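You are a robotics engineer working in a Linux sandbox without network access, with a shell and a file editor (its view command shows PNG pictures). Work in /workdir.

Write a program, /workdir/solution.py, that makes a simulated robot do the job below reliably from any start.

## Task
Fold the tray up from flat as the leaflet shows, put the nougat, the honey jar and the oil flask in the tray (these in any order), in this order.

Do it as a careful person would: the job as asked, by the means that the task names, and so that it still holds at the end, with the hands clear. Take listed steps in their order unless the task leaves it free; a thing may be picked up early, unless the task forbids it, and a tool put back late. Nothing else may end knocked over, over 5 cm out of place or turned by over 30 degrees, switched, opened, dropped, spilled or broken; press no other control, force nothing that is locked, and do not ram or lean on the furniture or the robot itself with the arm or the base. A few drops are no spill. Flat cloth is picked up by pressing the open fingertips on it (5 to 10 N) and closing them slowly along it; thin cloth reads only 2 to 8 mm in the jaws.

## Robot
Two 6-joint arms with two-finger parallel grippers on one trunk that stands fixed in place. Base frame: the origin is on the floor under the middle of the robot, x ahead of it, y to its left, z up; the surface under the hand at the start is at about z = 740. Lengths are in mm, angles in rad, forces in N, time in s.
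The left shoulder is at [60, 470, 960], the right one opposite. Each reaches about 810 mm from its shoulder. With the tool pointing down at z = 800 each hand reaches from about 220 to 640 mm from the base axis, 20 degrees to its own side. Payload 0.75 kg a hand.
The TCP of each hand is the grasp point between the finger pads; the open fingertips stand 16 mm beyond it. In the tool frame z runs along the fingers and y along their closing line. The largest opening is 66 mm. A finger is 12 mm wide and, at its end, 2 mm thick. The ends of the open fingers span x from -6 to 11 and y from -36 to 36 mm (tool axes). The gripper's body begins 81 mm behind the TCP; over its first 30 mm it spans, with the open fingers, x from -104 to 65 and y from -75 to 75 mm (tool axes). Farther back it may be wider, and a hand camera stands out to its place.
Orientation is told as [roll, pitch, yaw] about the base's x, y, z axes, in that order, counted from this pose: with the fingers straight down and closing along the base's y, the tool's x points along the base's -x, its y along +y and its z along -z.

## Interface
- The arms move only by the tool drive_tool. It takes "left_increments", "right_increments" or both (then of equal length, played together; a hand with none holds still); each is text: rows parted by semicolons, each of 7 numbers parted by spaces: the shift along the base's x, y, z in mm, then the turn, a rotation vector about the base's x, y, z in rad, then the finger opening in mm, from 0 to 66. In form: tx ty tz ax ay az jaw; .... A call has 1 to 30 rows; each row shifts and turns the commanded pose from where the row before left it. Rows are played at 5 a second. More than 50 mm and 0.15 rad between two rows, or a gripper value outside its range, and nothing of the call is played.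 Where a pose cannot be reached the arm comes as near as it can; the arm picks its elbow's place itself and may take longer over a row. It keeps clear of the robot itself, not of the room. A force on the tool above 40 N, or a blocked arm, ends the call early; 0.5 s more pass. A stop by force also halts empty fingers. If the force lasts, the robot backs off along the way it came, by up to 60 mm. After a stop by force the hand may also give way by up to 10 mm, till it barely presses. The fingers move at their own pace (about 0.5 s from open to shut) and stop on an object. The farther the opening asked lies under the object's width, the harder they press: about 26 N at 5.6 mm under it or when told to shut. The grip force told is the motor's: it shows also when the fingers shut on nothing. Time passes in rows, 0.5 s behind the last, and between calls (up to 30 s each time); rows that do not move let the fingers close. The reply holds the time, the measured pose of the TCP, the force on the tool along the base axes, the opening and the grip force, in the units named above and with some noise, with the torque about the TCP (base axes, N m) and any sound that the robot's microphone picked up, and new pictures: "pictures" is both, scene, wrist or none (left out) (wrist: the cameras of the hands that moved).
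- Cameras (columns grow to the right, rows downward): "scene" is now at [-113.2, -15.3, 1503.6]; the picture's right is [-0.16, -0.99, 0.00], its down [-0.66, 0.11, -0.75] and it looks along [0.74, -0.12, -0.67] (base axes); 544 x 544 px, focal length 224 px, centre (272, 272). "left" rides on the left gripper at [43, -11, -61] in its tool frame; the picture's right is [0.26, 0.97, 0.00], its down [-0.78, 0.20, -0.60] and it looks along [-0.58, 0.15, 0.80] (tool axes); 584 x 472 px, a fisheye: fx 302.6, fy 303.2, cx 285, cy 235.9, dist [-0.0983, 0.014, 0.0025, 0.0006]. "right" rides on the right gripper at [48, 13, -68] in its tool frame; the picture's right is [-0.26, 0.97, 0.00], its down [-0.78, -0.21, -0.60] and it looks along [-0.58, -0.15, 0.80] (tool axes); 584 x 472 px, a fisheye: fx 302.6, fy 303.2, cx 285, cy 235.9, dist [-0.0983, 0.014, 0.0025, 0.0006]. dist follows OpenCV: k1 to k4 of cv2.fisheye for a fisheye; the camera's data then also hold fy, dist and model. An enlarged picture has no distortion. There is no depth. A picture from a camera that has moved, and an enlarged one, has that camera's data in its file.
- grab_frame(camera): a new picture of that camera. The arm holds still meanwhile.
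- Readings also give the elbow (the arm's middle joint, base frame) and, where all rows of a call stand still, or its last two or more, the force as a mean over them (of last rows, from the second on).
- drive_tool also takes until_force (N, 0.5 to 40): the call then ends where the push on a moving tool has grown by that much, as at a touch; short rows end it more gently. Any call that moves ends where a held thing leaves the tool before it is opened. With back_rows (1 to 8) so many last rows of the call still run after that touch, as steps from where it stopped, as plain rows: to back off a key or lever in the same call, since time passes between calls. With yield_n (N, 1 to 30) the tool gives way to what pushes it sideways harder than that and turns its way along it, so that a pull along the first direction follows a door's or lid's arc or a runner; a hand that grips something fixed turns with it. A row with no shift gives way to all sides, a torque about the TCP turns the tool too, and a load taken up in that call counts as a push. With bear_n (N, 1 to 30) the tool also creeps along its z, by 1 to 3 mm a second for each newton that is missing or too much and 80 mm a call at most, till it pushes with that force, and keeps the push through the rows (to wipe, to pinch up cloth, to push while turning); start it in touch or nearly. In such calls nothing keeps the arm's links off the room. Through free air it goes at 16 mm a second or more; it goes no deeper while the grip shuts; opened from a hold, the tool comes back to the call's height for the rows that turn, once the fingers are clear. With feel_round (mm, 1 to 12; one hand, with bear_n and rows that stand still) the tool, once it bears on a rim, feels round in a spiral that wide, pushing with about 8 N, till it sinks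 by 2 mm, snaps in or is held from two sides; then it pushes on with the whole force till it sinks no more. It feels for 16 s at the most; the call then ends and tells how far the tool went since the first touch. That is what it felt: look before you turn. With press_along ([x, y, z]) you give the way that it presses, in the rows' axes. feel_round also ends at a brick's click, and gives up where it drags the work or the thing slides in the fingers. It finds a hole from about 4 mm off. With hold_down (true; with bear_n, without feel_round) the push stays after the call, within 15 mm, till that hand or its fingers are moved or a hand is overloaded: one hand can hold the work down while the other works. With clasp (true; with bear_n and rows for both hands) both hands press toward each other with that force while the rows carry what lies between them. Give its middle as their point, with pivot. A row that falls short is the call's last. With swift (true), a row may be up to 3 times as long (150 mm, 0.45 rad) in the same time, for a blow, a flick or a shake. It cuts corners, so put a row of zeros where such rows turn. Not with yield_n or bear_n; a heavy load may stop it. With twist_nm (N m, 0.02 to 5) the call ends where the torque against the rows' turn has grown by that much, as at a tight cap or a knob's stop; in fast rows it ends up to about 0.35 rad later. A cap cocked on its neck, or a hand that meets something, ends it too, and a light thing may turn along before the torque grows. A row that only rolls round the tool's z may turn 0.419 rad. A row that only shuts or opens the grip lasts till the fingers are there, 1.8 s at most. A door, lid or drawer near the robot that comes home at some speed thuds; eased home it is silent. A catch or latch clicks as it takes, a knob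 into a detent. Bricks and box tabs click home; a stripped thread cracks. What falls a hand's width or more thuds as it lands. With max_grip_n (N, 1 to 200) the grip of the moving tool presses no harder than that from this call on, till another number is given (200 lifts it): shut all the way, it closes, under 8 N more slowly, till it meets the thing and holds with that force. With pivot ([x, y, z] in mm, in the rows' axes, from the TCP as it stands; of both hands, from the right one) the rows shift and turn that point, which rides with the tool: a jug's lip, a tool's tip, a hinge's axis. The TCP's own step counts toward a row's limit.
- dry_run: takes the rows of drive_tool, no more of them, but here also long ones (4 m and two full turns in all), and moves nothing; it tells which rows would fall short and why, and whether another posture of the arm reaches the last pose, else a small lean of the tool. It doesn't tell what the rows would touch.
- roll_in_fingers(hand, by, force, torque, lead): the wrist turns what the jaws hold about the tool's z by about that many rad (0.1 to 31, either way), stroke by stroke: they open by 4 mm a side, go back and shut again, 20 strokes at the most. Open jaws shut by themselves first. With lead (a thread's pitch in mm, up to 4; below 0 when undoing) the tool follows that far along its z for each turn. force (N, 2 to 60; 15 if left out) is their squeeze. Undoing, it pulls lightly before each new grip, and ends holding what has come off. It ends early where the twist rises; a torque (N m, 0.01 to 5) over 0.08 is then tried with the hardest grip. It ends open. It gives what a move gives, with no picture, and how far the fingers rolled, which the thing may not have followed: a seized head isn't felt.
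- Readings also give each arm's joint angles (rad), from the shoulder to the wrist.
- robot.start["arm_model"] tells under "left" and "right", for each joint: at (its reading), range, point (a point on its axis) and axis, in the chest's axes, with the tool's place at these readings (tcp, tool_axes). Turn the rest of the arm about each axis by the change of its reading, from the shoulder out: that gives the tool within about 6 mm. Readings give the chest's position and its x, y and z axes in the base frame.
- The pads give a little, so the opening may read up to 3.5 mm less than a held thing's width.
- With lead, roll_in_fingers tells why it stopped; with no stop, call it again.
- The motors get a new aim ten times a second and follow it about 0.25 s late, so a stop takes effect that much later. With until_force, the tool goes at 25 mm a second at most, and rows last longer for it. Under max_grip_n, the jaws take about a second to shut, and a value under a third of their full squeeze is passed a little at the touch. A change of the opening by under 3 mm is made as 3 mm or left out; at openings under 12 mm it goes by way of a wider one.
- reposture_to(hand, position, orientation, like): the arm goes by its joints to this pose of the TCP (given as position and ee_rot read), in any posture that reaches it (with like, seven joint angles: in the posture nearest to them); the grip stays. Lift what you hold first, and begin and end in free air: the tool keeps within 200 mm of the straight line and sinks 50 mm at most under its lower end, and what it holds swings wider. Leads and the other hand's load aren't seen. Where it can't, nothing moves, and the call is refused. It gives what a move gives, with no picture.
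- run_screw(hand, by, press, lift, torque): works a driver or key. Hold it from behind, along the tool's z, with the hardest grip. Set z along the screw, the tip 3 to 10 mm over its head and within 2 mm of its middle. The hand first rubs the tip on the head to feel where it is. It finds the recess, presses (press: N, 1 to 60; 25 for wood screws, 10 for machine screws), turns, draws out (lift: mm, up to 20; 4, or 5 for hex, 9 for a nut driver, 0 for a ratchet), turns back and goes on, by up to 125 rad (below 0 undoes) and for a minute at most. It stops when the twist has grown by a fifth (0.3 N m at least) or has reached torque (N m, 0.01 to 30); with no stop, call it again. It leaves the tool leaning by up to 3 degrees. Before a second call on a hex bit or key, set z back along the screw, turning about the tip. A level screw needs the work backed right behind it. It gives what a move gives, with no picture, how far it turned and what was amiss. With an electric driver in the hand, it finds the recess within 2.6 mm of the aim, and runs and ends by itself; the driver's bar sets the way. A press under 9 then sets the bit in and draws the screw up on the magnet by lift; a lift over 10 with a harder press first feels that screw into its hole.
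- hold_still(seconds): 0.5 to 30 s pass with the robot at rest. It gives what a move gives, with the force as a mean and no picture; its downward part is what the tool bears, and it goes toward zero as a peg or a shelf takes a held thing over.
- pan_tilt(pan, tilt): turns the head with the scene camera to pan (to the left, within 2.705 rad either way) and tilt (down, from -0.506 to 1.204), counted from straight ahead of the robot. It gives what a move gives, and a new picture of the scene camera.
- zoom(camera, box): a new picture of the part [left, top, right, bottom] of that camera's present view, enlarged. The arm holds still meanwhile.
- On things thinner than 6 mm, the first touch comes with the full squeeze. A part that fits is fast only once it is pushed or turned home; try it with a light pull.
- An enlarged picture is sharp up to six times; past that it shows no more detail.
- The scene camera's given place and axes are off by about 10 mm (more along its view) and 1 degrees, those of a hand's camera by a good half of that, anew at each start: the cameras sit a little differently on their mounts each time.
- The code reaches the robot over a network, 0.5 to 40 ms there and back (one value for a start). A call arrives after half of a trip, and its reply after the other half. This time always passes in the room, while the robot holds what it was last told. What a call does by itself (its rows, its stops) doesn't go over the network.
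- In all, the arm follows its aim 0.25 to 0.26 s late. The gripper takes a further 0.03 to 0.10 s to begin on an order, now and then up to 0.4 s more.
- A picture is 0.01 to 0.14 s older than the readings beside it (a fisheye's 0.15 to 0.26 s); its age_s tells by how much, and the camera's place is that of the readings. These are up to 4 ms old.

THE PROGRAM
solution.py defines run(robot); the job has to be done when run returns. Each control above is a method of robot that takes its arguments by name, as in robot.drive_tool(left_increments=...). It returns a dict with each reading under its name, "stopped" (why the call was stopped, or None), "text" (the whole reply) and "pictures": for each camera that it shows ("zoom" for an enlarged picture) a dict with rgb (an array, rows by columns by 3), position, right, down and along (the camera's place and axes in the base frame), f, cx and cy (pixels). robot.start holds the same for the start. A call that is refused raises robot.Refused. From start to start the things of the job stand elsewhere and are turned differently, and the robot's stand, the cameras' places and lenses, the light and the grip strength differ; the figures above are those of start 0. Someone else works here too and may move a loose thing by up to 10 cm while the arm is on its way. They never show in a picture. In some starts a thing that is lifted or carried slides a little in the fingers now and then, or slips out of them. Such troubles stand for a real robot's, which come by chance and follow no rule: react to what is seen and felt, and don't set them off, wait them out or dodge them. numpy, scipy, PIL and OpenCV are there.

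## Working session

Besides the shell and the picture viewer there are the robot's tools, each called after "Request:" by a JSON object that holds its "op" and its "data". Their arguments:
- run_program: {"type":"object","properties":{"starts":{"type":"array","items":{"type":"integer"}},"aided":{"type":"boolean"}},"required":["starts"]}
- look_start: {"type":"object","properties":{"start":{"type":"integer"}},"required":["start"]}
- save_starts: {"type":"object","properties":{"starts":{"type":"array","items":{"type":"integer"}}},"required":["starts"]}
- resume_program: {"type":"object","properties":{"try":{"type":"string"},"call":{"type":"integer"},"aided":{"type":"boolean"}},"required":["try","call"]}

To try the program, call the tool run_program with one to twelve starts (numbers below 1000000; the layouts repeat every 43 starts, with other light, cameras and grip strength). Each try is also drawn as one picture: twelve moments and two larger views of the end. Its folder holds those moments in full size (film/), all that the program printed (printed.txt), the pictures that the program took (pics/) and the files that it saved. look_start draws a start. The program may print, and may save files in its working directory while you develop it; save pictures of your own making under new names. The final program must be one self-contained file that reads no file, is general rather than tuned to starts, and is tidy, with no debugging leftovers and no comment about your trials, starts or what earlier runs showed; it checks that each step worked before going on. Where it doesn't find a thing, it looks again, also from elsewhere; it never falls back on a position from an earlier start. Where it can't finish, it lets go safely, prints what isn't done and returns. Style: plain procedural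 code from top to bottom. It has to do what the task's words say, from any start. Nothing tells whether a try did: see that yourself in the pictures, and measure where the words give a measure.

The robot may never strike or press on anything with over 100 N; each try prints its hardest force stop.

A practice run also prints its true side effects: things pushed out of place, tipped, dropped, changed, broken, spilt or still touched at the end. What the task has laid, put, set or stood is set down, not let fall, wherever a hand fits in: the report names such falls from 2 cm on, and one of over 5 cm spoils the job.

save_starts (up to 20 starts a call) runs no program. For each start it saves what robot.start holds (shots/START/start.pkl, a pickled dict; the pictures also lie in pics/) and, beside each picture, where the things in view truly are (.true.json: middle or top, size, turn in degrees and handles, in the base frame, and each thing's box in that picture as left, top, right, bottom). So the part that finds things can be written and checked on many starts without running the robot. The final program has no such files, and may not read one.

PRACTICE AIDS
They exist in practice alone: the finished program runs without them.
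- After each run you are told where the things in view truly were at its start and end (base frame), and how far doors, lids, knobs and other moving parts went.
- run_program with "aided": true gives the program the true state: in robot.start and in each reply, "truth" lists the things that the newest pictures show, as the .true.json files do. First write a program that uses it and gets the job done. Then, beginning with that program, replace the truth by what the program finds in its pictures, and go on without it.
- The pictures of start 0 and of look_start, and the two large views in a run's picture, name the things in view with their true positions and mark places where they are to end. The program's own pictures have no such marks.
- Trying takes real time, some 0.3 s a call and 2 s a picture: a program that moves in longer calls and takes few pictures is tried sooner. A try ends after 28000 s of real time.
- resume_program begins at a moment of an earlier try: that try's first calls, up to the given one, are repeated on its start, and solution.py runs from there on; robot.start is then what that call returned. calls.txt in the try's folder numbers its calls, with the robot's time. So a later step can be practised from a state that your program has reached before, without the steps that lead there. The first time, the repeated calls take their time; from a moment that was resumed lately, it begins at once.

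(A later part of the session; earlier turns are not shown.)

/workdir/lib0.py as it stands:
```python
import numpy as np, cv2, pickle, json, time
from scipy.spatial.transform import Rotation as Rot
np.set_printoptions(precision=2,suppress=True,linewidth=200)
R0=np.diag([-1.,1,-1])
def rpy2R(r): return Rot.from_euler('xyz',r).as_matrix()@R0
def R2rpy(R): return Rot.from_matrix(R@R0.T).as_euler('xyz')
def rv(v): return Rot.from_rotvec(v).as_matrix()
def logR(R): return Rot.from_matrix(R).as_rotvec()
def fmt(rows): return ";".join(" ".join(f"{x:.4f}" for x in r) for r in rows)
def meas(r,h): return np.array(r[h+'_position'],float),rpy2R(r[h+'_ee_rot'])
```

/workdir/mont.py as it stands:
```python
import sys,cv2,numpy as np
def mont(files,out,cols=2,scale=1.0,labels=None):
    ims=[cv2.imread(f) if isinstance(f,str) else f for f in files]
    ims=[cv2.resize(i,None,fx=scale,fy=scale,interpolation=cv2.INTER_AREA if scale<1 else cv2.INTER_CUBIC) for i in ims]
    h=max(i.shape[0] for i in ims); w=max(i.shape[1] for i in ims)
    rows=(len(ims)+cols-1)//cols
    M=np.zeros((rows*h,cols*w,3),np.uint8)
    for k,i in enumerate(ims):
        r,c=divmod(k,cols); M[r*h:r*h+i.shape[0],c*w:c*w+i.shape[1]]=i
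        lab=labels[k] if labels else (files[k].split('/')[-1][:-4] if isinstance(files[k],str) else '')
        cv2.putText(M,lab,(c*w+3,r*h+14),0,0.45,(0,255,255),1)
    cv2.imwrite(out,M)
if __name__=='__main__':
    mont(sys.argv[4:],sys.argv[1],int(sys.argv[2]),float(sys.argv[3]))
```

View /workdir/tmp/m.png

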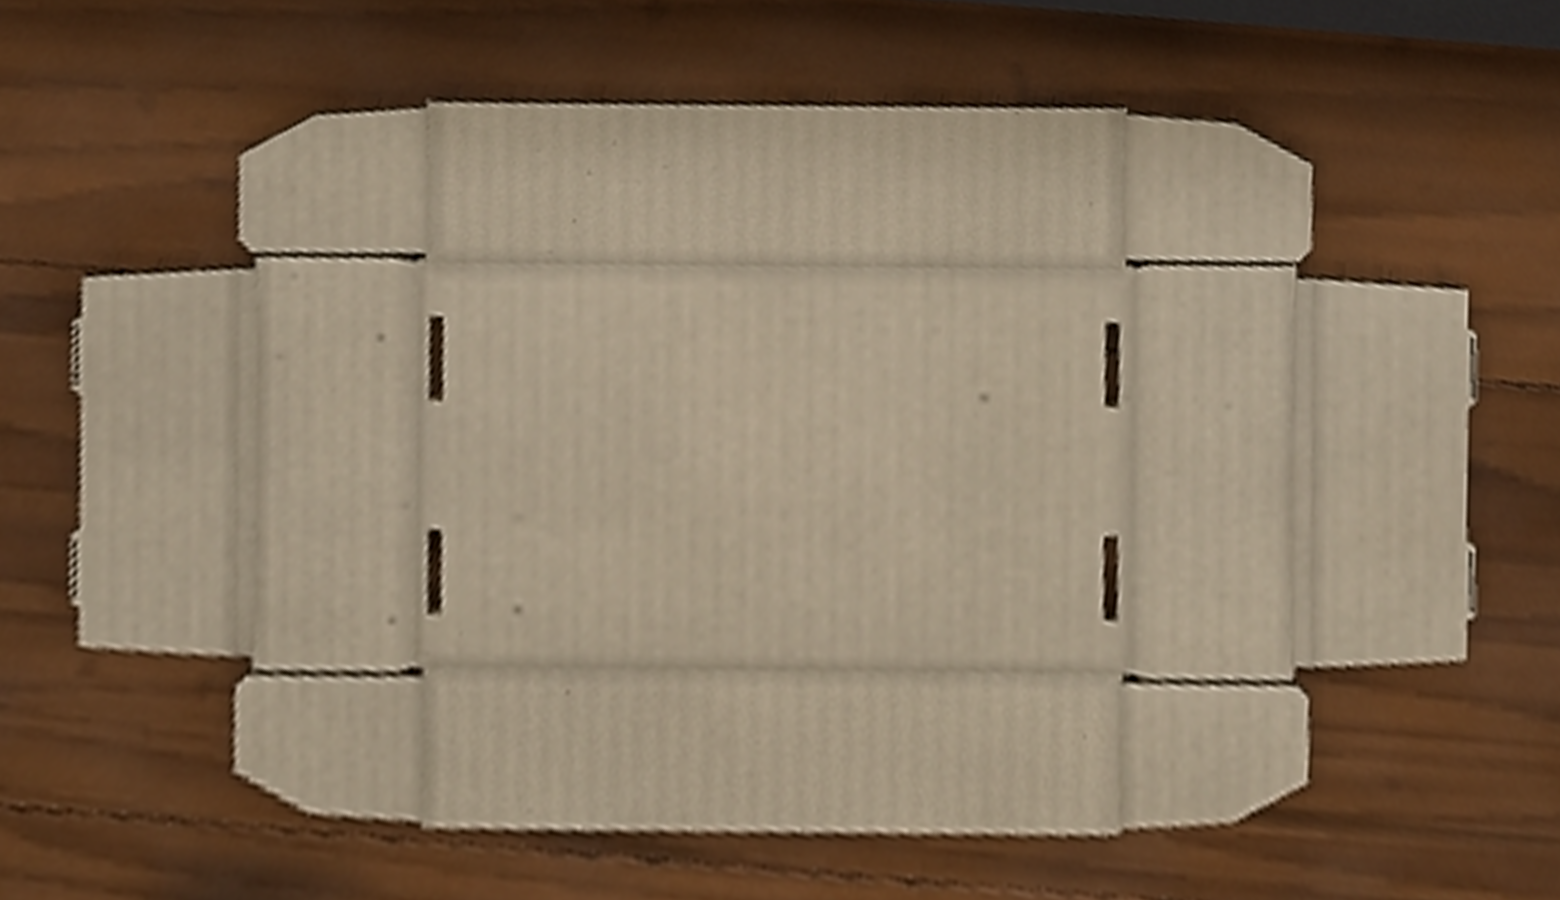

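```bash
cd /workdir; cat > vis0.py <<'E'
TABLE_Z=740.0; CARD=3.0
def cam_axes(c): return np.array([c['right'],c['down'],c['along']],float).T
def project(c,P,pos=None,A=None):
    pos=np.asarray(c['position'],float) if pos is None else pos
    A=cam_axes(c) if A is None else A
    q=(np.asarray(P,float)-pos)@A
    if c.get('model')=='fisheye':
        r=np.hypot(q[...,0],q[...,1])+1e-9; th=np.arctan2(r,q[...,2]); k=c['dist']; t2=th*th
        s=th*(1+t2*(k[0]+t2*(k[1]+t2*(k[2]+t2*k[3]))))/r
        return np.stack([c['cx']+c['f']*s*q[...,0],c['cy']+c['fy']*s*q[...,1]],-1)
    z=np.maximum(q[...,2],1e-3)
    return np.stack([c['cx']+c['f']*q[...,0]/z,c['cy']+c['f']*q[...,1]/z],-1)
def ray_cam(c,px):
    px=np.asarray(px,float)
    x=(px[...,0]-c['cx'])/c['f']; y=(px[...,1]-c['cy'])/c.get('fy',c['f'])
    if c.get('model')=='fisheye':
        d=np.hypot(x,y)+1e-9; th=d.copy(); k=c['dist']
        for _ in range(12):
            t2=th*th; th=d/(1+t2*(k[0]+t2*(k[1]+t2*(k[2]+t2*k[3]))))
        return np.stack([np.sin(th)*x/d,np.sin(th)*y/d,np.cos(th)],-1)
    v=np.stack([x,y,np.ones_like(x)],-1); return v/np.linalg.norm(v,axis=-1,keepdims=True)
QUARTER=[(0,119.7),(114.9,119.7),(114.9,117.5),(152,114.5),(176.5,101),(176.5,73),(173,69.3),(171.4,68.3),(171.4,64),(178,64),(229,61),(229,47),(232,46),(232,24),(229,23),(229,0)]
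def outline():
    q=np.array(QUARTER)
    return np.vstack([q,(q*[1,-1])[::-1],q*[-1,-1],(q*[-1,1])[::-1]])
def edge_samples(step=6):
    segs=[((0,119.7),(112,119.7)),((118,117.3),(150,114.7)),((154,113.4),(174.5,102.1)),((176.5,99),(176.5,75)),((182,63.8),(226,61.2)),((229,59),(229,50)),((229,20),(229,0))]
    P=[];N=[]
    for a,b in segs:
        a=np.array(a,float);b=np.array(b,float);L=np.linalg.norm(b-a);t=(b-a)/L;n=np.array([-t[1],t[0]])
        for s in np.linspace(0,1,int(L/step)+2):
            for m in([1,1],[1,-1],[-1,1],[-1,-1]):
                P.append([*((a+(b-a)*s)*m),CARD]);N.append([*(n*m),0])
    return np.array(P),np.array(N)
def sample(im,xy):
    return cv2.remap(im,xy[...,0].astype('f4'),xy[...,1].astype('f4'),cv2.INTER_LINEAR,borderMode=cv2.BORDER_CONSTANT,borderValue=0)
def fit_flat(c,pos,A,ranges=(30,20,12,8,5,3,3),prior=(15,0.08)):
    """camera pose (pos, A) in the tray frame refined on the blank's outline"""
    im=cv2.GaussianBlur(c['rgb'].astype('f4'),(0,0),0.8)
    P,N=edge_samples(); pos0=pos.copy(); A0=A.copy()
    for rg in ranges:
        p=project(c,P,pos,A); tn=project(c,P+np.cross(N,[0,0,1.]),pos,A)-p
        n=np.stack([-tn[:,1],tn[:,0]],1); n/=np.linalg.norm(n,axis=1,keepdims=True)+1e-9
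        n*=np.sign(((project(c,P+N,pos,A)-p)*n).sum(1))[:,None]
        s=np.arange(-rg-4,rg+4.1,0.5)
        col=sample(im,p[:,None]+n[:,None]*s[None,:,None])
        b=col[...,2]; g=b[:,6:-10]-b[:,10:-6]
        ins=col[:,:-16]; out=col[:,16:]
        ok=(out[...,0]>1.45*out[...,2])&(out[...,0]>25)&(ins[...,2]>0.6*ins[...,0])&(ins[...,2]>1.6*out[...,2])
        g=np.where(ok,g,0); k=g.argmax(1); i=np.arange(len(k)); good=(g[i,k]>12)&(k>0)&(k<g.shape[1]-1)
        kk=np.clip(k,1,g.shape[1]-2); g0=b[:,6:-10]-b[:,10:-6]; den=g0[i,kk-1]-2*g0[i,kk]+g0[i,kk+1]
        d=s[8:-8][k]+np.clip(0.5*(g0[i,kk-1]-g0[i,kk+1])/np.minimum(den,-1e-3),-1,1)*0.5
        if good.sum()<20: return None
        tgt=(p+n*d[:,None])[good]; ng=n[good]; Pg=P[good]
        for it in range(4):
            f=lambda x:((project(c,Pg,pos+x[:3],rv(x[3:])@A)-tgt)*ng).sum(1)
            r0=f(np.zeros(6)); J=np.stack([(f(np.eye(6)[j]*e)-r0)/e for j,e in enumerate([.1]*3+[1e-3]*3)],1)
            sc=max(0.7,rg/4); w=1/(1+(r0/sc)**2)/sc**2/4
            W=np.diag([1/prior[0]**2]*3+[1/prior[1]**2]*3); x0=np.r_[pos-pos0,logR(A@A0.T)]
            x=-np.linalg.solve(J.T@(J*w[:,None])+W,J.T@(w*r0)+W@x0)
            pos=pos+x[:3];A=rv(x[3:])@A
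    return pos,A,int((abs(r0)<1.5).sum()),float(np.median(abs(r0)))
def true_tray(things):
    T={t['name']:t for t in things}; t=T['tray']; yaw=np.radians(t['yaw'])
    if 'tray right inner wall' in T and 'tray left inner wall' in T and T['tray right inner wall']['now']==0 and T['tray left outer wall']['now']==0:
        d=np.array(T['tray right inner wall']['pivot'])-T['tray left inner wall']['pivot']; yaw=np.arctan2(d[1],d[0])
    if np.sin(yaw)<0: yaw+=np.pi
    return np.array([*t['centre'][:2],TABLE_Z]),rv([0,0,yaw])
def orth(A):
    u,_,v=np.linalg.svd(A); return u@v
E
cat > t1.py <<'E'
exec(open('lib0.py').read()); exec(open('vis0.py').read())
def things(s):
    T={}
    for c in ['scene','left','right']:
        for t in json.load(open(f'shots/{s}/pics/000_{c}.true.json'))['things']: T[t['name']]=t
    return list(T.values())
def load(f):
    c=json.load(open(f+'.json')); c['rgb']=cv2.imread(f+'.png')[...,::-1].copy(); return c
if __name__=='__main__':
  o,Rt=true_tray(things(0))
  for f in ['002_right','003_right','004_right','012_right']:
    c=load('runs/004_start0/pics/'+f)
    pos=Rt.T@(c['position']-o);A=Rt.T@orth(cam_axes(c))
    r=fit_flat(c,pos,A)
    print(f,Rt@(r[0]-pos),np.degrees(Rt@logR(r[1]@A.T)),r[2:])
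  for s in range(12):
    d=pickle.load(open(f'shots/{s}/start.pkl','rb')); o,Rt=true_tray(things(s))
    for h in ['left','right']:
        c=d['pictures'][h]
        pos=Rt.T@(c['position']-o);A=Rt.T@orth(cam_axes(c))
        r=fit_flat(c,pos,A)
        p,R=meas(d,h)
        if r: print(s,h,Rt@(r[0]-pos),np.degrees(Rt@logR(r[1]@A.T)),r[2],round(r[3],2),R.T@(c['position']-p))
E
python3 t1.py
```

```text
002_right [-7.59 -1.39  4.22] [-1.89 -1.17  3.35] (141, 0.2113446386418054)
003_right [1.3  1.76 1.87] [-2.16 -0.87  3.08] (118, 0.14374321716786898)
004_right [ 1.5   2.17 -2.82] [-2.08 -0.54  3.3 ] (74, 0.07218258821029769)
012_right [ 0.6   1.73 -6.39] [-1.94 -0.96  2.74] (166, 0.2362546017892177)
0 left [-14.95  -9.96  17.87] [-1.83  1.17 -1.91] 204 0.18 [ 43.37 -10.74 -61.1 ]
0 right [ 0.01  1.58 -7.89] [-1.85 -1.52  2.68] 194 0.15 [ 47.34  12.29 -67.36]
1 left [-3.34  1.42  3.17] [1.37 0.47 1.79] 164 0.15 [ 48.02 -11.75 -67.71]
1 right [-7.18  6.49 -9.39] [-3.05 -4.72 -2.12] 143 0.18 [ 47.28  12.43 -67.36]
2 left [ 1.27 -4.18  2.19] [ 4.41 -1.25 -3.95] 111 0.14 [ 46.78 -12.44 -67.74]
2 right [0.59 0.52 9.12] [0.71 0.13 1.33] 144 0.13 [ 47.87  12.16 -67.26]
3 left [ 8.53 -9.66 -8.54] [-2.05 -2.33  3.29] 104 0.12 [ 48.59 -13.18 -67.93]
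3 right [ 3.64  2.28 11.84] [ 1.26  2.77 -0.67] 119 0.15 [ 46.71  13.16 -67.04]
4 left [-2.56 -4.92  8.64] [ 3.16 -0.89 -0.34] 121 0.13 [ 48.04 -11.97 -67.65]
4 right [ 1.98 -3.62 -1.8 ] [ 0.71 -0.23 -1.06] 197 0.14 [ 47.09  12.58 -67.  ]
5 left [-0.97 -9.26 -8.85] [-1.71 -4.57  0.65] 136 0.14 [ 48.52 -11.78 -67.92]
5 right [0.01 4.36 5.66] [-0.81 -0.02  3.46] 134 0.12 [ 46.85  12.45 -67.08]
6 left [ 3.19 -1.66  2.24] [0.89 0.66 2.27] 146 0.14 [ 47.67 -13.59 -67.77]
6 right [-4.98  0.12 10.29] [ 2.59  2.93 -1.51] 139 0.17 [ 47.66  13.24 -67.  ]
7 left [5.09 7.83 4.49] [3.51 0.11 2.68] 128 0.11 [ 47.2  -13.49 -67.92]
7 right [-0.82  6.32  2.82] [-0.86 -1.16 -1.94] 154 0.15 [ 47.81  12.99 -67.2 ]
8 left [ 1.54  2.94 -4.  ] [0.75 0.94 0.72] 100 0.16 [ 47.29 -13.47 -67.75]
8 right [1.77 2.77 4.74] [1.45 1.44 0.97] 139 0.1 [ 47.88  13.58 -67.25]
9 left [ 7.89  4.17 -7.69] [0.09 2.39 0.85] 120 0.16 [ 47.4  -11.67 -67.83]
9 right [-4.54  6.92 -6.31] [-1.24 -2.42 -0.49] 141 0.13 [ 47.59  12.32 -67.31]
10 left [ 2.36 -8.86  4.62] [ 1.28 -1.38  0.57] 178 0.14 [ 47.94 -11.79 -67.49]
10 right [ 4.36 -6.84  6.35] [-0.03  4.64  0.39] 178 0.15 [ 47.08  12.28 -67.45]
11 left [ 1.77  3.93 -4.15] [ 0.99 -1.2  -0.08] 172 0.1 [ 48.01 -11.75 -67.63]
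11 right [ 2.97 -3.26  3.41] [-1.55  1.61  1.14] 165 0.17 [ 46.87  12.3  -67.18]
```

```bash
cd /workdir; cat > exp.py <<'E'
def run(robot):
    r=robot.start
    cmd={h:list(meas(r,h)) for h in('left','right')}
    def go(h,p,R,jaw=66,step=40,**k):
        p=np.array(p,float); d=p-cmd[h][0]; w=logR(R@cmd[h][1].T)
        n=int(max(1,np.ceil(np.linalg.norm(d)/step),np.ceil(np.linalg.norm(w)/0.12)))
        r=robot.drive_tool(**{h+'_increments':fmt([[*(d/n),*(w/n),jaw]]*n)},**k)
        cmd[h]=[p,R]
        r=robot.hold_still(seconds=0.6)
        print(h,meas(r,h)[0],r[h+'_ee_rot'],r[h+'_width'])
        return r
    def zoomat(p,size):
        c=robot.start['pictures']['scene']; d=np.array(p)-c['position']
        u=c['cx']+c['f']*d@c['right']/(d@c['along']); v=c['cy']+c['f']*d@c['down']/(d@c['along'])
        return robot.zoom(camera='scene',box=[int(u-size/2),int(v-size/2),int(u+size/2),int(v+size/2)])
    go('left',[330,330,1024],R0)
    go('right',[300,-76,900],R0); robot.grab_frame(camera='right')
    for jaw in (66,33):
        go('right',[330,-76,800],R0,jaw); robot.grab_frame(camera='right')
        robot.zoom(camera='right',box=[140,120,420,330])
    # side views against the card, tool level
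    v=np.array([376,-60,743])-np.array([-113,-15,1503]); v/=np.linalg.norm(v)
    p=np.array([-113,-15,1503])+v*720
    R=rv([0,-0.0,0])@rv([1.57,0,0])@R0
    go('right',[320,-76,950],R0,20)
    z=np.array([0,1.,0]); z-=v*(z@v); z/=np.linalg.norm(z)
    R=np.array([-v,np.cross(z,-v),z]).T
    go('right',p+[0,20,0],R,20); zoomat(p-z*30,45)
    R=np.array([np.cross(v,z),v,z]).T
    go('right',p+[0,20,0],R,20); zoomat(p-z*30,45); zoomat(p-z*80,90)
E
cat lib0.py exp.py > solution.py
```

```text
(no output)
```

Request:
{"op": "run_program", "data": {"starts": [0]}}

```text
start 0: the program crashed; ended at 10 s after 13 calls; force stops 0; side effects: none; picture: runs/005_start0/film.png
truly, at the start (base frame, mm): tray middle [376.0, -76.0, 741.0], turned 94.0 degrees; nougat middle [436.0, 253.0, 756.0], turned -86.0 degrees; tray inside top [372.0, -76.0, 743.0], turned 94.0 degrees; honey jar middle [325.0, 243.0, 772.0], turned 64.0 degrees; oil flask middle [496.0, -496.0, 803.0], turned -166.0 degrees; tray right inner wall middle [361.0, 128.0, 741.0], turned to 0.0 degrees (shut 90.0, open 0.0); tray right wall top middle [363.0, 98.0, 741.0], turned to 0.0 degrees (shut 90.0, open 0.0); tray right outer wall middle [365.0, 69.0, 741.0], turned to 0.0 degrees (shut 90.0, open 0.0); tray right back ear middle [274.0, 62.0, 741.0], turned to 0.0 degrees (shut 90.0, open 0.0); tray right front ear middle [457.0, 75.0, 741.0], turned to 0.0 degrees (shut 90.0, open 0.0); tray back wall middle [283.0, -83.0, 741.0], turned to 0.0 degrees (shut 90.0, open 0.0); tray left back ear middle [294.0, -227.0, 741.0], turned to 0.0 degrees (shut 90.0, open 0.0); tray left outer wall middle [386.0, -221.0, 741.0], turned to 0.0 degrees (shut 90.0, open 0.0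); tray front wall middle [468.0, -69.0, 741.0], turned to 0.0 degrees (shut 90.0, open 0.0); tray left wall top middle [388.0, -250.0, 741.0], turned to 0.0 degrees (shut 90.0, open 0.0); tray left inner wall middle [390.0, -280.0, 741.0], turned to 0.0 degrees (shut 90.0, open 0.0)
truly, at the end (base frame, mm): tray middle [376.0, -76.0, 741.0], turned 94.0 degrees; nougat middle [436.0, 253.0, 756.0], turned -86.0 degrees; tray inside top [372.0, -76.0, 743.0], turned 94.0 degrees; honey jar middle [325.0, 243.0, 772.0], turned 64.0 degrees; oil flask middle [496.0, -496.0, 803.0], turned -166.0 degrees; tray back wall middle [283.0, -83.0, 741.0], turned to 0.0 degrees (shut 90.0, open 0.0); tray front wall middle [468.0, -69.0, 741.0], turned to 0.0 degrees (shut 90.0, open 0.0); tray left back ear middle [294.0, -227.0, 741.0], turned to 0.0 degrees (shut 90.0, open 0.0); tray left outer wall middle [386.0, -221.0, 741.0], turned to 0.0 degrees (shut 90.0, open 0.0); tray right back ear middle [274.0, 62.0, 741.0], turned to 0.0 degrees (shut 90.0, open 0.0); tray right outer wall middle [365.0, 69.0, 741.0], turned to 0.0 degrees (shut 90.0, open 0.0); tray left wall top middle [388.0, -250.0, 741.0], turned to 0.0 degrees (shut 90.0, open 0.0); tray right wall top middle [363.0, 98.0, 741.0], turned to 0.0 degrees (shut 90.0, open 0.0); tray left front ear middle [477.0, -214.0, 741.0], turned to 0.0 degrees (shut 90.0, open 0.0); tray right front ear middle [457.0, 75.0, 741.0], turned to 0.0 degrees (shut 90.0, open 0.0); tray left inner wall middle [390.0, -280.0, 741.0], turned to 0.0 degrees (shut 90.0, open 0.0)
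truly, parts that move: tray right inner wall turns from 90 (shut) to 0 (open) degrees: 0 at the start, 0 to 0 on the way, 0 at the end; tray right wall top turns from 90 (shut) to 0 (open) degrees: 0 at the start, 0 to 0 on the way, 0 at the end; tray right outer wall turns from 90 (shut) to 0 (open) degrees: 0 at the start, 0 to 0 on the way, 0 at the end; tray right back ear turns from 90 (shut) to 0 (open) degrees: 0 at the start, 0 to 0 on the way, 0 at the end; tray right front ear turns from 90 (shut) to 0 (open) degrees: 0 at the start, 0 to 0 on the way, 0 at the end; tray back wall turns from 90 (shut) to 0 (open) degrees: 0 at the start, 0 to 0 on the way, 0 at the end; tray left back ear turns from 90 (shut) to 0 (open) degrees: 0 at the start, 0 to 0 on the way, 0 at the end; tray left outer wall turns from 90 (shut) to 0 (open) degrees: 0 at the start, 0 to 0 on the way, 0 at the end
left [ 332.1  329.4 1026.8] [-0.002, 0.005, 0.0] 66.0
right [298.9 -75.8 903. ] [0.012, -0.007, 0.002] 66.0
right [326.8 -76.9 804.1] [0.012, -0.009, -0.005] 66.0
right [326.3 -77.1 803.6] [0.012, -0.005, 0.003] 32.8
Traceback (most recent call last):
  File "solution.py", line 32, in run
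    v=np.array([376,-60,743])-np.array([-113,-15,1503]); v/=np.linalg.norm(v)
                                                         ^^^^^^^^^^^^^^^^^^^^
numpy._core._exceptions._UFuncOutputCastingError: Cannot cast ufunc 'divide' output from dtype('float64') to dtype('int64') with casting rule 'same_kind'
```

```bash
cd /workdir; d=$(ls -d runs/* | tail -1); python3 mont.py tmp/m.png 3 1 $(ls $d/pics/*.png | tail -n +4 | sed -n '1p;3p;5,8p')
```

```text
(no output)
```

View /workdir/tmp/m.png

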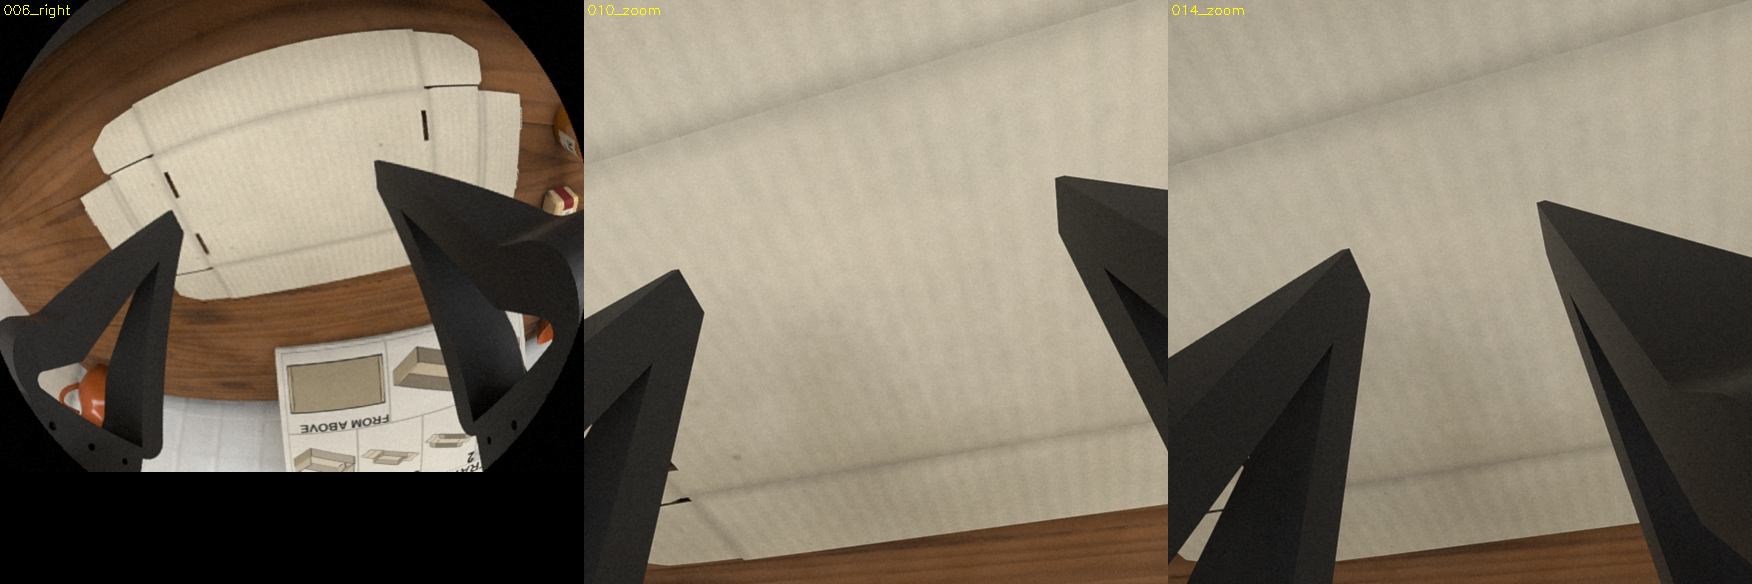

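```bash
cd /workdir; sed -i 's/np.array(\[376,-60,743\])/np.array([376.,-60,743])/' exp.py; sed -i '/for jaw in (66,33)/,+2d' exp.py; cat lib0.py exp.py > solution.py; cat > t2.py <<'E'
exec(open('t1.py').read().split("if __name__")[0])
c=load('runs/005_start0/pics/010_zoom'); print({k:v for k,v in c.items() if k!='rgb'},c['rgb'].shape)
p=np.array([326.8,-76.9,804.1]);R=rpy2R([0.012,-0.009,-0.005])
A=R.T@cam_axes(c); o=R.T@(c['position']-p); print(o)
for px in [(95,269),(119,313),(472,178),(475,232),(63,560),(584,425)]:
    d=A@ray_cam(c,px)
    print(px,'z16',o+d*(16-o[2])/d[2],'y33',o+d*(33*np.sign(d[1])-o[1])/d[1])
E
python3 t2.py
```

```text
{'position': [279.3, -65.1, 871.2], 'right': [0.2624, 0.9648, 0.0127], 'down': [0.7693, -0.2171, 0.6008], 'along': [0.5826, -0.1479, -0.7992], 'f': 527.8, 'cx': 304.8, 'cy': 317.4, 'age_s': 0.209} (584, 584, 3)
[ 46.95  12.37 -67.38]
(95, 269) z16 [  7.78 -38.21  16.  ] y33 [ 11.81 -33.     7.41]
(119, 313) z16 [ -2.52 -38.56  16.  ] y33 [  2.88 -33.     6.9 ]
(472, 178) z16 [ 7.64 30.24 16.  ] y33 [ 1.58 33.   28.86]
(475, 232) z16 [-2.52 30.01 16.  ] y33 [-10.91  33.    30.13]
(63, 560) z16 [-81.71 -96.92  16.  ] y33 [ -6.46 -33.   -32.77]
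(584, 425) z16 [-59.53  50.83  16.  ] y33 [-10.16  33.   -22.66]
```

Request:
{"op": "run_program", "data": {"starts": [0]}}

```text
start 0: the program ran to its end; ended at 17 s after 14 calls; force stops 0; side effects: none; picture: runs/006_start0/film.png
truly, at the start (base frame, mm): tray middle [376.0, -76.0, 741.0], turned 94.0 degrees; nougat middle [436.0, 253.0, 756.0], turned -86.0 degrees; tray inside top [372.0, -76.0, 743.0], turned 94.0 degrees; honey jar middle [325.0, 243.0, 772.0], turned 64.0 degrees; oil flask middle [496.0, -496.0, 803.0], turned -166.0 degrees; tray right inner wall middle [361.0, 128.0, 741.0], turned to 0.0 degrees (shut 90.0, open 0.0); tray right wall top middle [363.0, 98.0, 741.0], turned to 0.0 degrees (shut 90.0, open 0.0); tray right outer wall middle [365.0, 69.0, 741.0], turned to 0.0 degrees (shut 90.0, open 0.0); tray right back ear middle [274.0, 62.0, 741.0], turned to 0.0 degrees (shut 90.0, open 0.0); tray right front ear middle [457.0, 75.0, 741.0], turned to 0.0 degrees (shut 90.0, open 0.0); tray back wall middle [283.0, -83.0, 741.0], turned to 0.0 degrees (shut 90.0, open 0.0); tray left back ear middle [294.0, -227.0, 741.0], turned to 0.0 degrees (shut 90.0, open 0.0); tray left outer wall middle [386.0, -221.0, 741.0], turned to 0.0 degrees (shut 90.0, open 0.0); tray front wall middle [468.0, -69.0, 741.0], turned to 0.0 degrees (shut 90.0, open 0.0); tray left wall top middle [388.0, -250.0, 741.0], turned to 0.0 degrees (shut 90.0, open 0.0); tray left inner wall middle [390.0, -280.0, 741.0], turned to 0.0 degrees (shut 90.0, open 0.0)
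truly, at the end (base frame, mm): tray middle [376.0, -76.0, 741.0], turned 94.0 degrees; nougat middle [436.0, 253.0, 756.0], turned -86.0 degrees; tray inside top [372.0, -76.0, 743.0], turned 94.0 degrees; honey jar middle [325.0, 243.0, 772.0], turned 64.0 degrees; oil flask middle [496.0, -496.0, 803.0], turned -166.0 degrees; tray back wall middle [283.0, -83.0, 741.0], turned to 0.0 degrees (shut 90.0, open 0.0); tray right back ear middle [274.0, 62.0, 741.0], turned to 0.0 degrees (shut 90.0, open 0.0); tray right outer wall middle [365.0, 69.0, 741.0], turned to 0.0 degrees (shut 90.0, open 0.0); tray right wall top middle [363.0, 98.0, 741.0], turned to 0.0 degrees (shut 90.0, open 0.0); tray right inner wall middle [361.0, 128.0, 741.0], turned to 0.0 degrees (shut 90.0, open 0.0); tray left back ear middle [294.0, -227.0, 741.0], turned to 0.0 degrees (shut 90.0, open 0.0); tray front wall middle [468.0, -69.0, 741.0], turned to 0.0 degrees (shut 90.0, open 0.0); tray right front ear middle [457.0, 75.0, 741.0], turned to 0.0 degrees (shut 90.0, open 0.0); tray left outer wall middle [386.0, -221.0, 741.0], turned to 0.0 degrees (shut 90.0, open 0.0); tray left wall top middle [388.0, -250.0, 741.0], turned to 0.0 degrees (shut 90.0, open 0.0); tray left inner wall middle [390.0, -280.0, 741.0], turned to 0.0 degrees (shut 90.0, open 0.0)
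truly, parts that move: tray right inner wall turns from 90 (shut) to 0 (open) degrees: 0 at the start, 0 to 0 on the way, 0 at the end; tray right wall top turns from 90 (shut) to 0 (open) degrees: 0 at the start, 0 to 0 on the way, 0 at the end; tray right outer wall turns from 90 (shut) to 0 (open) degrees: 0 at the start, 0 to 0 on the way, 0 at the end; tray right back ear turns from 90 (shut) to 0 (open) degrees: 0 at the start, 0 to 0 on the way, 0 at the end; tray right front ear turns from 90 (shut) to 0 (open) degrees: 0 at the start, 0 to 0 on the way, 0 at the end; tray back wall turns from 90 (shut) to 0 (open) degrees: 0 at the start, 0 to 0 on the way, 0 at the end; tray left back ear turns from 90 (shut) to 0 (open) degrees: 0 at the start, 0 to 0 on the way, 0 at the end; tray left outer wall turns from 90 (shut) to 0 (open) degrees: 0 at the start, 0 to 0 on the way, 0 at the end
left [ 332.4  329.2 1026.6] [0.0, 0.005, 0.0] 66.0
right [298.7 -75.4 903.1] [0.007, -0.003, 0.002] 66.0
right [317.7 -77.4 945.6] [-0.01, 0.003, -0.002] 19.6
right [275.7 -32.  902.2] [1.472, 1.0, -0.129] 19.6
right [272.7 -33.2 895.7] [-1.468, 0.555, -3.111] 19.6
```

```bash
cd /workdir; d=$(ls -d runs/* | tail -1); python3 mont.py tmp/m.png 3 1 $(ls $d/pics/*zoom.png)
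```

```text
(no output)
```

View /workdir/tmp/m.png

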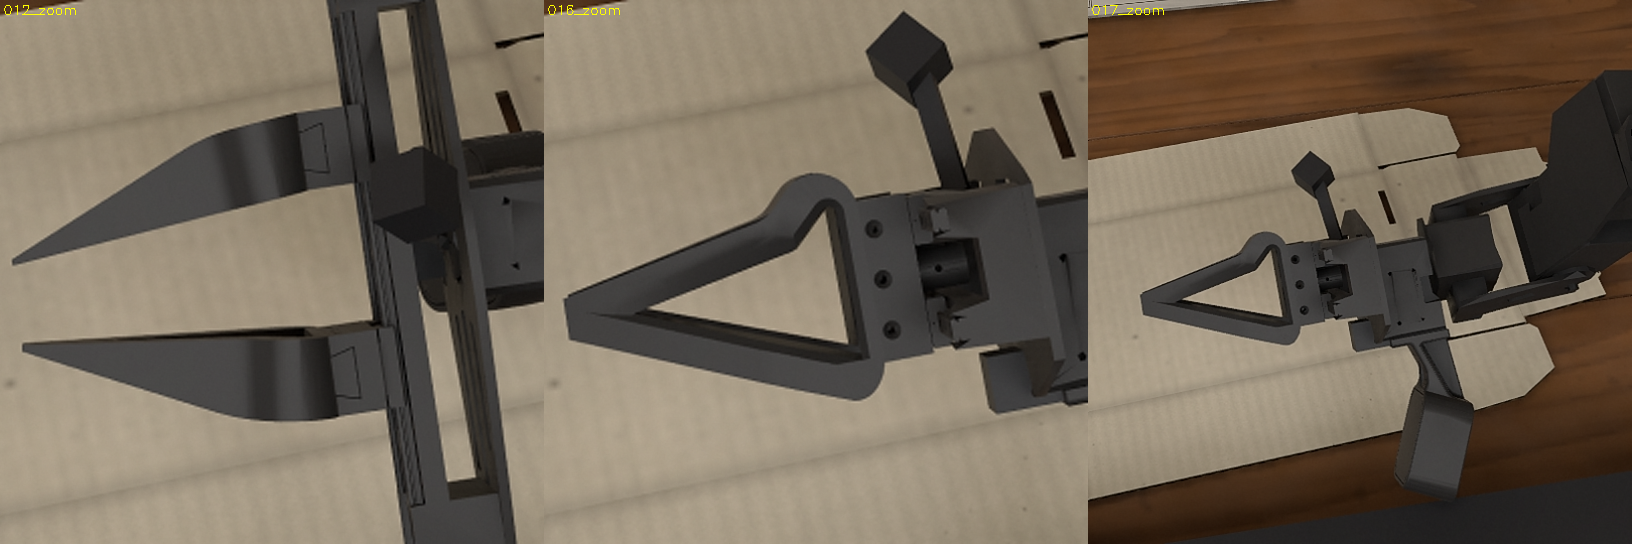

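```bash
cd /workdir; cat >> vis0.py <<'E'
FING=dict(xa=-5.0,xb=5.0,sa=0.30,sb=0.30,si=0.087,so=0.46,th=1.7)
def finger_edges(gap,F=FING):
    """silhouette near the tips as seen from the hand camera: points, tangents, a point inside"""
    P=[];T=[];I=[]
    for s in(1,-1):
        a=np.array([F['xa'],s*gap/2,16.]);b=np.array([F['xb'],s*gap/2,16.]);c=b+[0,s*F['th'],0]
        mid=np.array([0,s*(gap/2+3),4.])
        for p,t,ls in((a,np.array([-F['sa'],s*F['si'],-1]),np.arange(2,26,2.)),(a,np.array([1.,0,0]),np.arange(1.5,9,0.8)),(c,np.array([F['sb'],s*F['so'],-1]),np.arange(2,26,2.))):
            for l in ls: P.append(p+t*l);T.append(t);I.append(mid)
    return np.array(P),np.array(T),np.array(I)
def fit_fingers(c,pos,A,gap,F=FING):
    """camera place in the tool frame, refined on the fingertips' outline"""
    im=cv2.GaussianBlur(np.log(c['rgb'][...,0].astype('f4')+10),(0,0),0.7)
    P,T,I=finger_edges(gap,F)
    p=project(c,P,pos,A); tn=project(c,P+T*.5,pos,A)-p; n=np.stack([-tn[:,1],tn[:,0]],1); n/=np.linalg.norm(n,axis=1,keepdims=True)
    n*=np.sign(((p-project(c,I,pos,A))*n).sum(1))[:,None]
    g=np.arange(-12,12.1,1.0); D=np.stack(np.meshgrid(g,g,g),-1).reshape(-1,3)
    q=project(c,P[None]-D[:,None],pos,A)
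    sc=np.clip(sample(im,q+2.5*n)-sample(im,q-2.5*n),-0.3,0.5).sum(1)
    pos=pos+D[sc.argmax()]
    for rg in(5,3,2):
        p=project(c,P,pos,A); s=np.arange(-rg-1,rg+1.1,0.25)
        b=np.exp(sample(im,p[:,None]+n[:,None]*s[None,:,None])); gr=b[:,8:]-b[:,:-8]; k=gr.argmax(1)
        good=(gr.max(1)>10)&(k>0)&(k<gr.shape[1]-1); tgt=p+n*s[4:-4][k][:,None]
        if good.sum()<25: return None
        for it in range(3):
            f=lambda x:((project(c,P,pos+x,A)-tgt)*n).sum(1)
            r=f(np.zeros(3));J=np.stack([(f(e*.1)-r)/.1 for e in np.eye(3)],1);w=good/(1+(r/1.0)**2)
            pos=pos-np.linalg.solve(J.T@(J*w[:,None]),J.T@(w*r))
    return pos,int((good&(abs(r)<1)).sum()),r,good
E
cat > t3.py <<'E'
exec(open('t1.py').read().split("if __name__")[0])
out={'left':[],'right':[]};RS=[]
for s in range(32):
    d=pickle.load(open(f'shots/{s}/start.pkl','rb'))
    for h in ['left','right']:
        c=d['pictures'][h];p,R=meas(d,h)
        pos=R.T@(c['position']-p);A=R.T@orth(cam_axes(c))
        r=fit_fingers(c,pos,A,66)
        if r: out[h].append(np.r_[r[0],r[0]-pos,r[1]]); RS.append(np.where(r[3],r[2],np.nan))
        else: print(s,h,'none')
for h in out: a=np.array(out[h]);print(h,a.mean(0),a.std(0),a[:,-1].min());print(a[:6])
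print(np.nanmedian(RS,0).reshape(2,-1))
E
python3 t3.py
```

```text
left [ 44.86 -11.46 -67.2   -2.48   0.99   0.35  48.31] [4.55 3.87 5.9  5.11 4.07 6.32 4.3 ] 33.0
[[ 55.02 -20.57 -74.5   11.65  -9.83 -13.39  41.  ]
 [ 52.14  -7.24 -71.62   4.11   4.51  -3.91  52.  ]
 [ 49.43 -13.75 -74.16   2.65  -1.31  -6.41  53.  ]
 [ 34.52  -9.97 -59.47 -14.07   3.21   8.46  33.  ]
 [ 50.83 -14.61 -77.17   2.79  -2.65  -9.52  52.  ]
 [ 35.28  -6.63 -60.54 -13.25   5.15   7.38  44.  ]]
right [ 45.81  11.71 -69.03  -1.69  -0.85  -1.81  47.66] [4.17 3.34 4.43 4.05 3.28 4.48 4.14] 34.0
[[ 43.75  16.12 -64.62  -3.59   3.83   2.73  47.  ]
 [ 48.2    8.73 -64.88   0.92  -3.7    2.48  48.  ]
 [ 46.67   8.95 -74.44  -1.2   -3.21  -7.18  42.  ]
 [ 47.95  13.   -76.46   1.24  -0.15  -9.42  53.  ]
 [ 40.94   7.52 -66.57  -6.15  -5.06   0.44  49.  ]
 [ 44.02  14.94 -73.78  -2.84   2.49  -6.7   52.  ]]
[[ 0.64  0.6   0.51  0.46  0.33  0.28  0.21  0.14 -0.07 -0.05 -0.15 -0.29 -0.15 -0.24 -0.24 -0.12 -0.15 -0.08 -0.11 -0.12 -0.12 -0.16 -0.99 -0.84 -0.32  0.36  0.87  1.39  1.68  1.67  1.36  1.83
   0.71  0.18]
 [ 0.68  0.69  0.61  0.51  0.42  0.34  0.26  0.1   0.08 -0.05 -0.09 -0.32 -0.18 -0.19 -0.18 -0.19 -0.18 -0.16 -0.14 -0.15 -0.15 -0.18 -1.07 -0.77 -0.28  0.15  0.81  1.45  1.66  1.78  1.62  1.19
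  -0.05  0.42]]
```

```bash
cd /workdir; cat > t4.py <<'E'
exec(open('t1.py').read().split("if __name__")[0])
from scipy.optimize import least_squares
data=[('010_zoom',66,[326.8,-76.9,804.1],[0.012,-0.009,-0.005]),('014_zoom',32.8,[326.3,-77.1,803.6],[0.012,-0.005,0.003])]
obs=[]
for f,gap,p,r in data:
    c=load('runs/005_start0/pics/'+f);R=rpy2R(r);A=R.T@orth(cam_axes(c));o=R.T@(c['position']-np.array(p))
    g=cv2.GaussianBlur(c['rgb'][...,0],(0,0),0.7); m=cv2.resize(g,None,fx=4,fy=4,interpolation=cv2.INTER_CUBIC)<125
    cs,_=cv2.findContours(m.astype('u1'),cv2.RETR_EXTERNAL,cv2.CHAIN_APPROX_NONE)
    pts=(np.vstack([k[:,0] for k in cs])+.5)/4-.5
    obs.append((c,A,o,gap,pts))
def model(x,gap):
    w,g0,sa,sb,si,so,th=x[3:10]; out=[]
    for s in(1,-1):
        a=np.array([-w/2,s*(gap/2+g0),16.]);b=a+[w,0,0];c=b+[0,s*th,0]
        out+= [a+np.array([-sa,s*si,-1])*l for l in np.arange(1,28,1.)]+[a+(b-a)*l for l in np.arange(.1,.95,.1)]+[(b+c)/2]*3+[c+np.array([sb,s*so,-1])*l for l in np.arange(1,20,1.)]
    return np.array(out)
from scipy.spatial import cKDTree
def res(x):
    r=[]
    for c,A,o,gap,pts in obs:
        q=project(c,model(x,gap),o+x[:3],A); ok=(q>3).all(1)&(q<580).all(1)
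        r.append(cKDTree(pts).query(q)[0]*ok)
    return np.r_[np.concatenate(r),(x[7]-.087)*100,(x[6]-x[5])*100]
s=least_squares(res,[-3,4,2,10,0,.3,.3,.087,.46,1.7],loss='soft_l1',diff_step=None,x_scale=[1,1,1,1,1,.02,.02,.02,.02,.5])
print(np.round(s.x,3),np.abs(s.fun).mean(),np.abs(s.fun).max())
E
python3 t4.py
```

```text
[-2.82  3.78  0.48 10.65  0.69  0.32  0.2   0.08  0.42  1.72] 1.0914178679354862 11.101352909805204
```

```bash
cd /workdir; cat >> t4.py <<'E'
c,A,o,gap,pts=obs[0]
ims=[]
for c,A,o,gap,pts in obs:
    im=cv2.resize(c['rgb'][130:450,:,::-1],None,fx=1.5,fy=1.5)
    for q in project(c,model(s.x,gap),o+s.x[:3],A): cv2.circle(im,(int((q[0]+.5)*1.5),int((q[1]-130+.5)*1.5)),1,(0,0,255),-1)
    ims.append(im)
cv2.imwrite('tmp/m.png',np.hstack(ims))
print(np.round(s.fun[:116],1))
E
python3 t4.py
```

```text
[-2.82  3.78  0.48 10.65  0.69  0.32  0.2   0.08  0.42  1.72] 1.0914178679354862 11.101352909805204
[0.1 0.2 0.3 0.3 0.3 0.3 0.3 0.4 0.4 0.4 0.6 0.5 0.6 0.6 0.6 0.6 0.7 0.8 0.8 0.7 0.9 0.9 0.9 1.  1.  1.1 1.1 0.7 0.5 0.6 0.4 0.3 0.1 0.  0.1 0.3 0.8 0.8 0.8 1.4 1.3 1.3 1.5 1.4 1.5 1.7 1.6 1.6 1.8
 1.9 1.9 1.9 2.  2.2 2.3 2.1 2.3 0.  3.4 3.3 3.2 3.1 3.1 2.9 2.9 2.8 2.7 2.7 2.5 2.3 2.3 2.1 2.  2.  1.8 1.7 1.6 1.6 1.3 1.2 1.2 1.  0.8 0.8 0.7 2.3 2.5 2.5 2.5 2.4 2.5 2.5 2.6 2.7 0.2 0.2 0.2 0.3
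 0.3 0.3 0.3 0.3 0.3 0.3 0.3 0.3 0.3 0.2 0.2 0.2 0.  0.1 0.  0.  0.  0. ]
```

View /workdir/tmp/m.png

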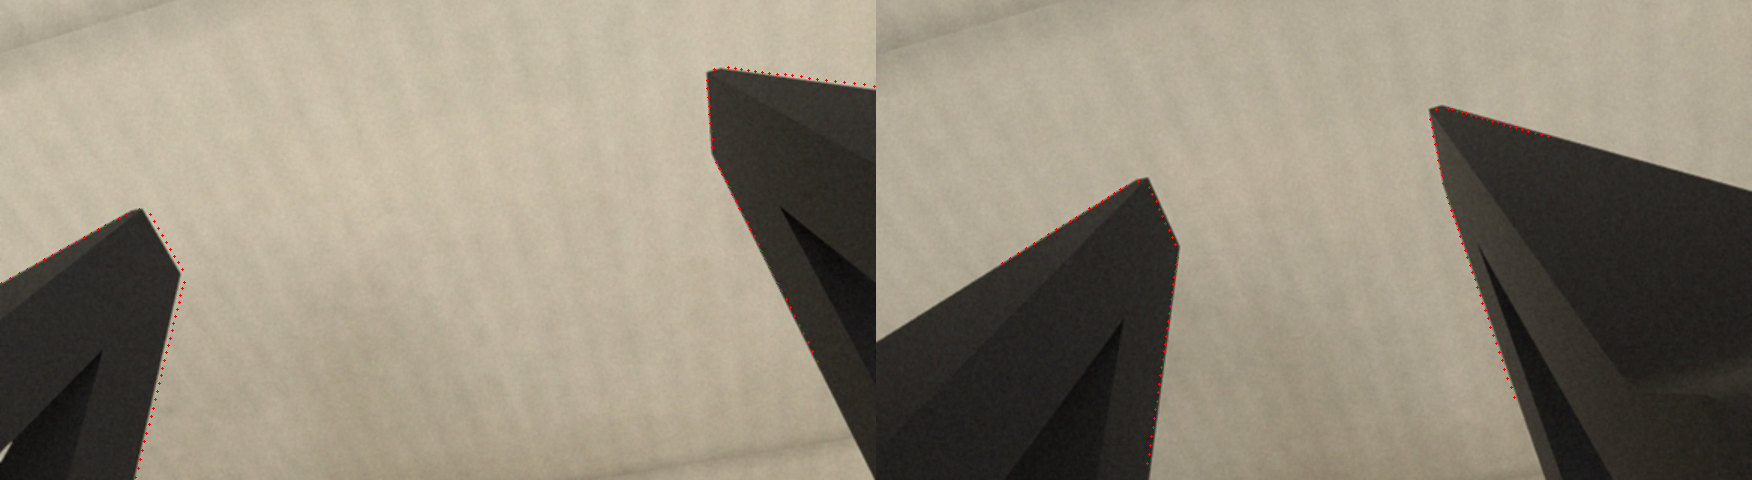

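```bash
cd /workdir; python3 - <<'E'
src=open('t4.py').read().split('from scipy.spatial import cKDTree')[0]
exec(src)
from scipy.ndimage import map_coordinates,distance_transform_edt as edt,gaussian_filter
SD=[]
for c,A,o,gap,pts in obs:
    g=cv2.GaussianBlur(c['rgb'][...,0],(0,0),0.7); m=cv2.resize(g,None,fx=4,fy=4,interpolation=cv2.INTER_CUBIC)<125
    SD.append(gaussian_filter(edt(m)-edt(~m),2)/4)
def res(x):
    r=[]
    for (c,A,o,gap,pts),sd in zip(obs,SD):
        q=project(c,model(x,gap),o+x[:3],rv(x[10:13])@A); ok=(q>3).all(1)&(q<580).all(1)
        r.append(map_coordinates(sd,((q+.5)*4-.5).T[::-1],order=1)*ok)
    return np.r_[np.concatenate(r),(x[7]-.087)*100,(x[6]-x[5])*30,x[10:13]*100]
s=least_squares(res,[-3,4,2,10,0,.3,.3,.087,.46,1.7,0,0,0],loss='soft_l1',x_scale=[1,1,1,1,1,.02,.02,.02,.02,.5,.01,.01,.01],diff_step=None,jac='3-point')
np.set_printoptions(precision=3);print(s.x,np.abs(s.fun).mean(),np.abs(s.fun).max())
E
```

```text
[-2.64   0.623  0.69  10.381  0.469  0.306  0.169  0.074  0.484  1.851 -0.025 -0.003 -0.02 ] 0.6489896114893874 4.114959125999246
```

```bash
cd /workdir; sed -i 's/^FING=.*/FING=dict(xa=-2.65,xb=7.65,sa=0.31,sb=0.2,si=0.08,so=0.46,th=1.8)/; s/s\*gap\/2,16/s*(gap\/2+.5),16/g; s/mid=np.array(\[0,/mid=np.array([2.5,/' vis0.py; python3 t3.py | grep -E "^(left|right)"; cat > t5.py <<'E'
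exec(open('t1.py').read().split("if __name__")[0])
from mont import mont
ims=[]
for s in [0,3,5,8,11,12,16,26,27,30,23,18]:
    d=pickle.load(open(f'shots/{s}/start.pkl','rb'));c=d['pictures']['scene']
    X,Y=np.meshgrid(np.arange(950,0,-3.),np.arange(800,-800,-3.),indexing='ij')
    o=sample(c['rgb'],project(c,np.stack([X,Y,740+0*X],-1)))[...,::-1].copy()
    for x in range(100,1000,100): cv2.line(o,(0,int((950-x)/3)),(20,int((950-x)/3)),(0,255,0),1);cv2.putText(o,str(x),(20,int((950-x)/3)+4),0,.35,(0,255,0))
    ims.append(o)
mont(ims,'tmp/m.png',3,1,[str(s) for s in [0,3,5,8,11,12,16,26,27,30,23,18]])
c=load('runs/003_start0/pics/007_zoom')
for px in[(0,441),(543,360)]:
    d=cam_axes(c)@ray_cam(c,px); print([c['position']+d*(z-c['position'][2])/d[2] for z in(740,833,860)])
E
python3 t5.py
```

```text
left [ 47.39 -11.65 -68.44   0.05   0.79  -0.89  62.59] [4.59 3.94 5.99 5.12 4.14 6.32 7.05] 41.0
right [ 48.38  11.92 -70.29   0.87  -0.64  -3.07  62.66] [4.32 3.38 4.96 4.2  3.32 5.   5.84] 44.0
[array([226.31, 201.48, 740.  ]), array([184.96, 175.08, 833.  ]), array([172.95, 167.41, 860.  ])]
[array([ 218.64, -348.66,  740.  ]), array([ 178.23, -308.06,  833.  ]), array([ 166.49, -296.27,  860.  ])]
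```

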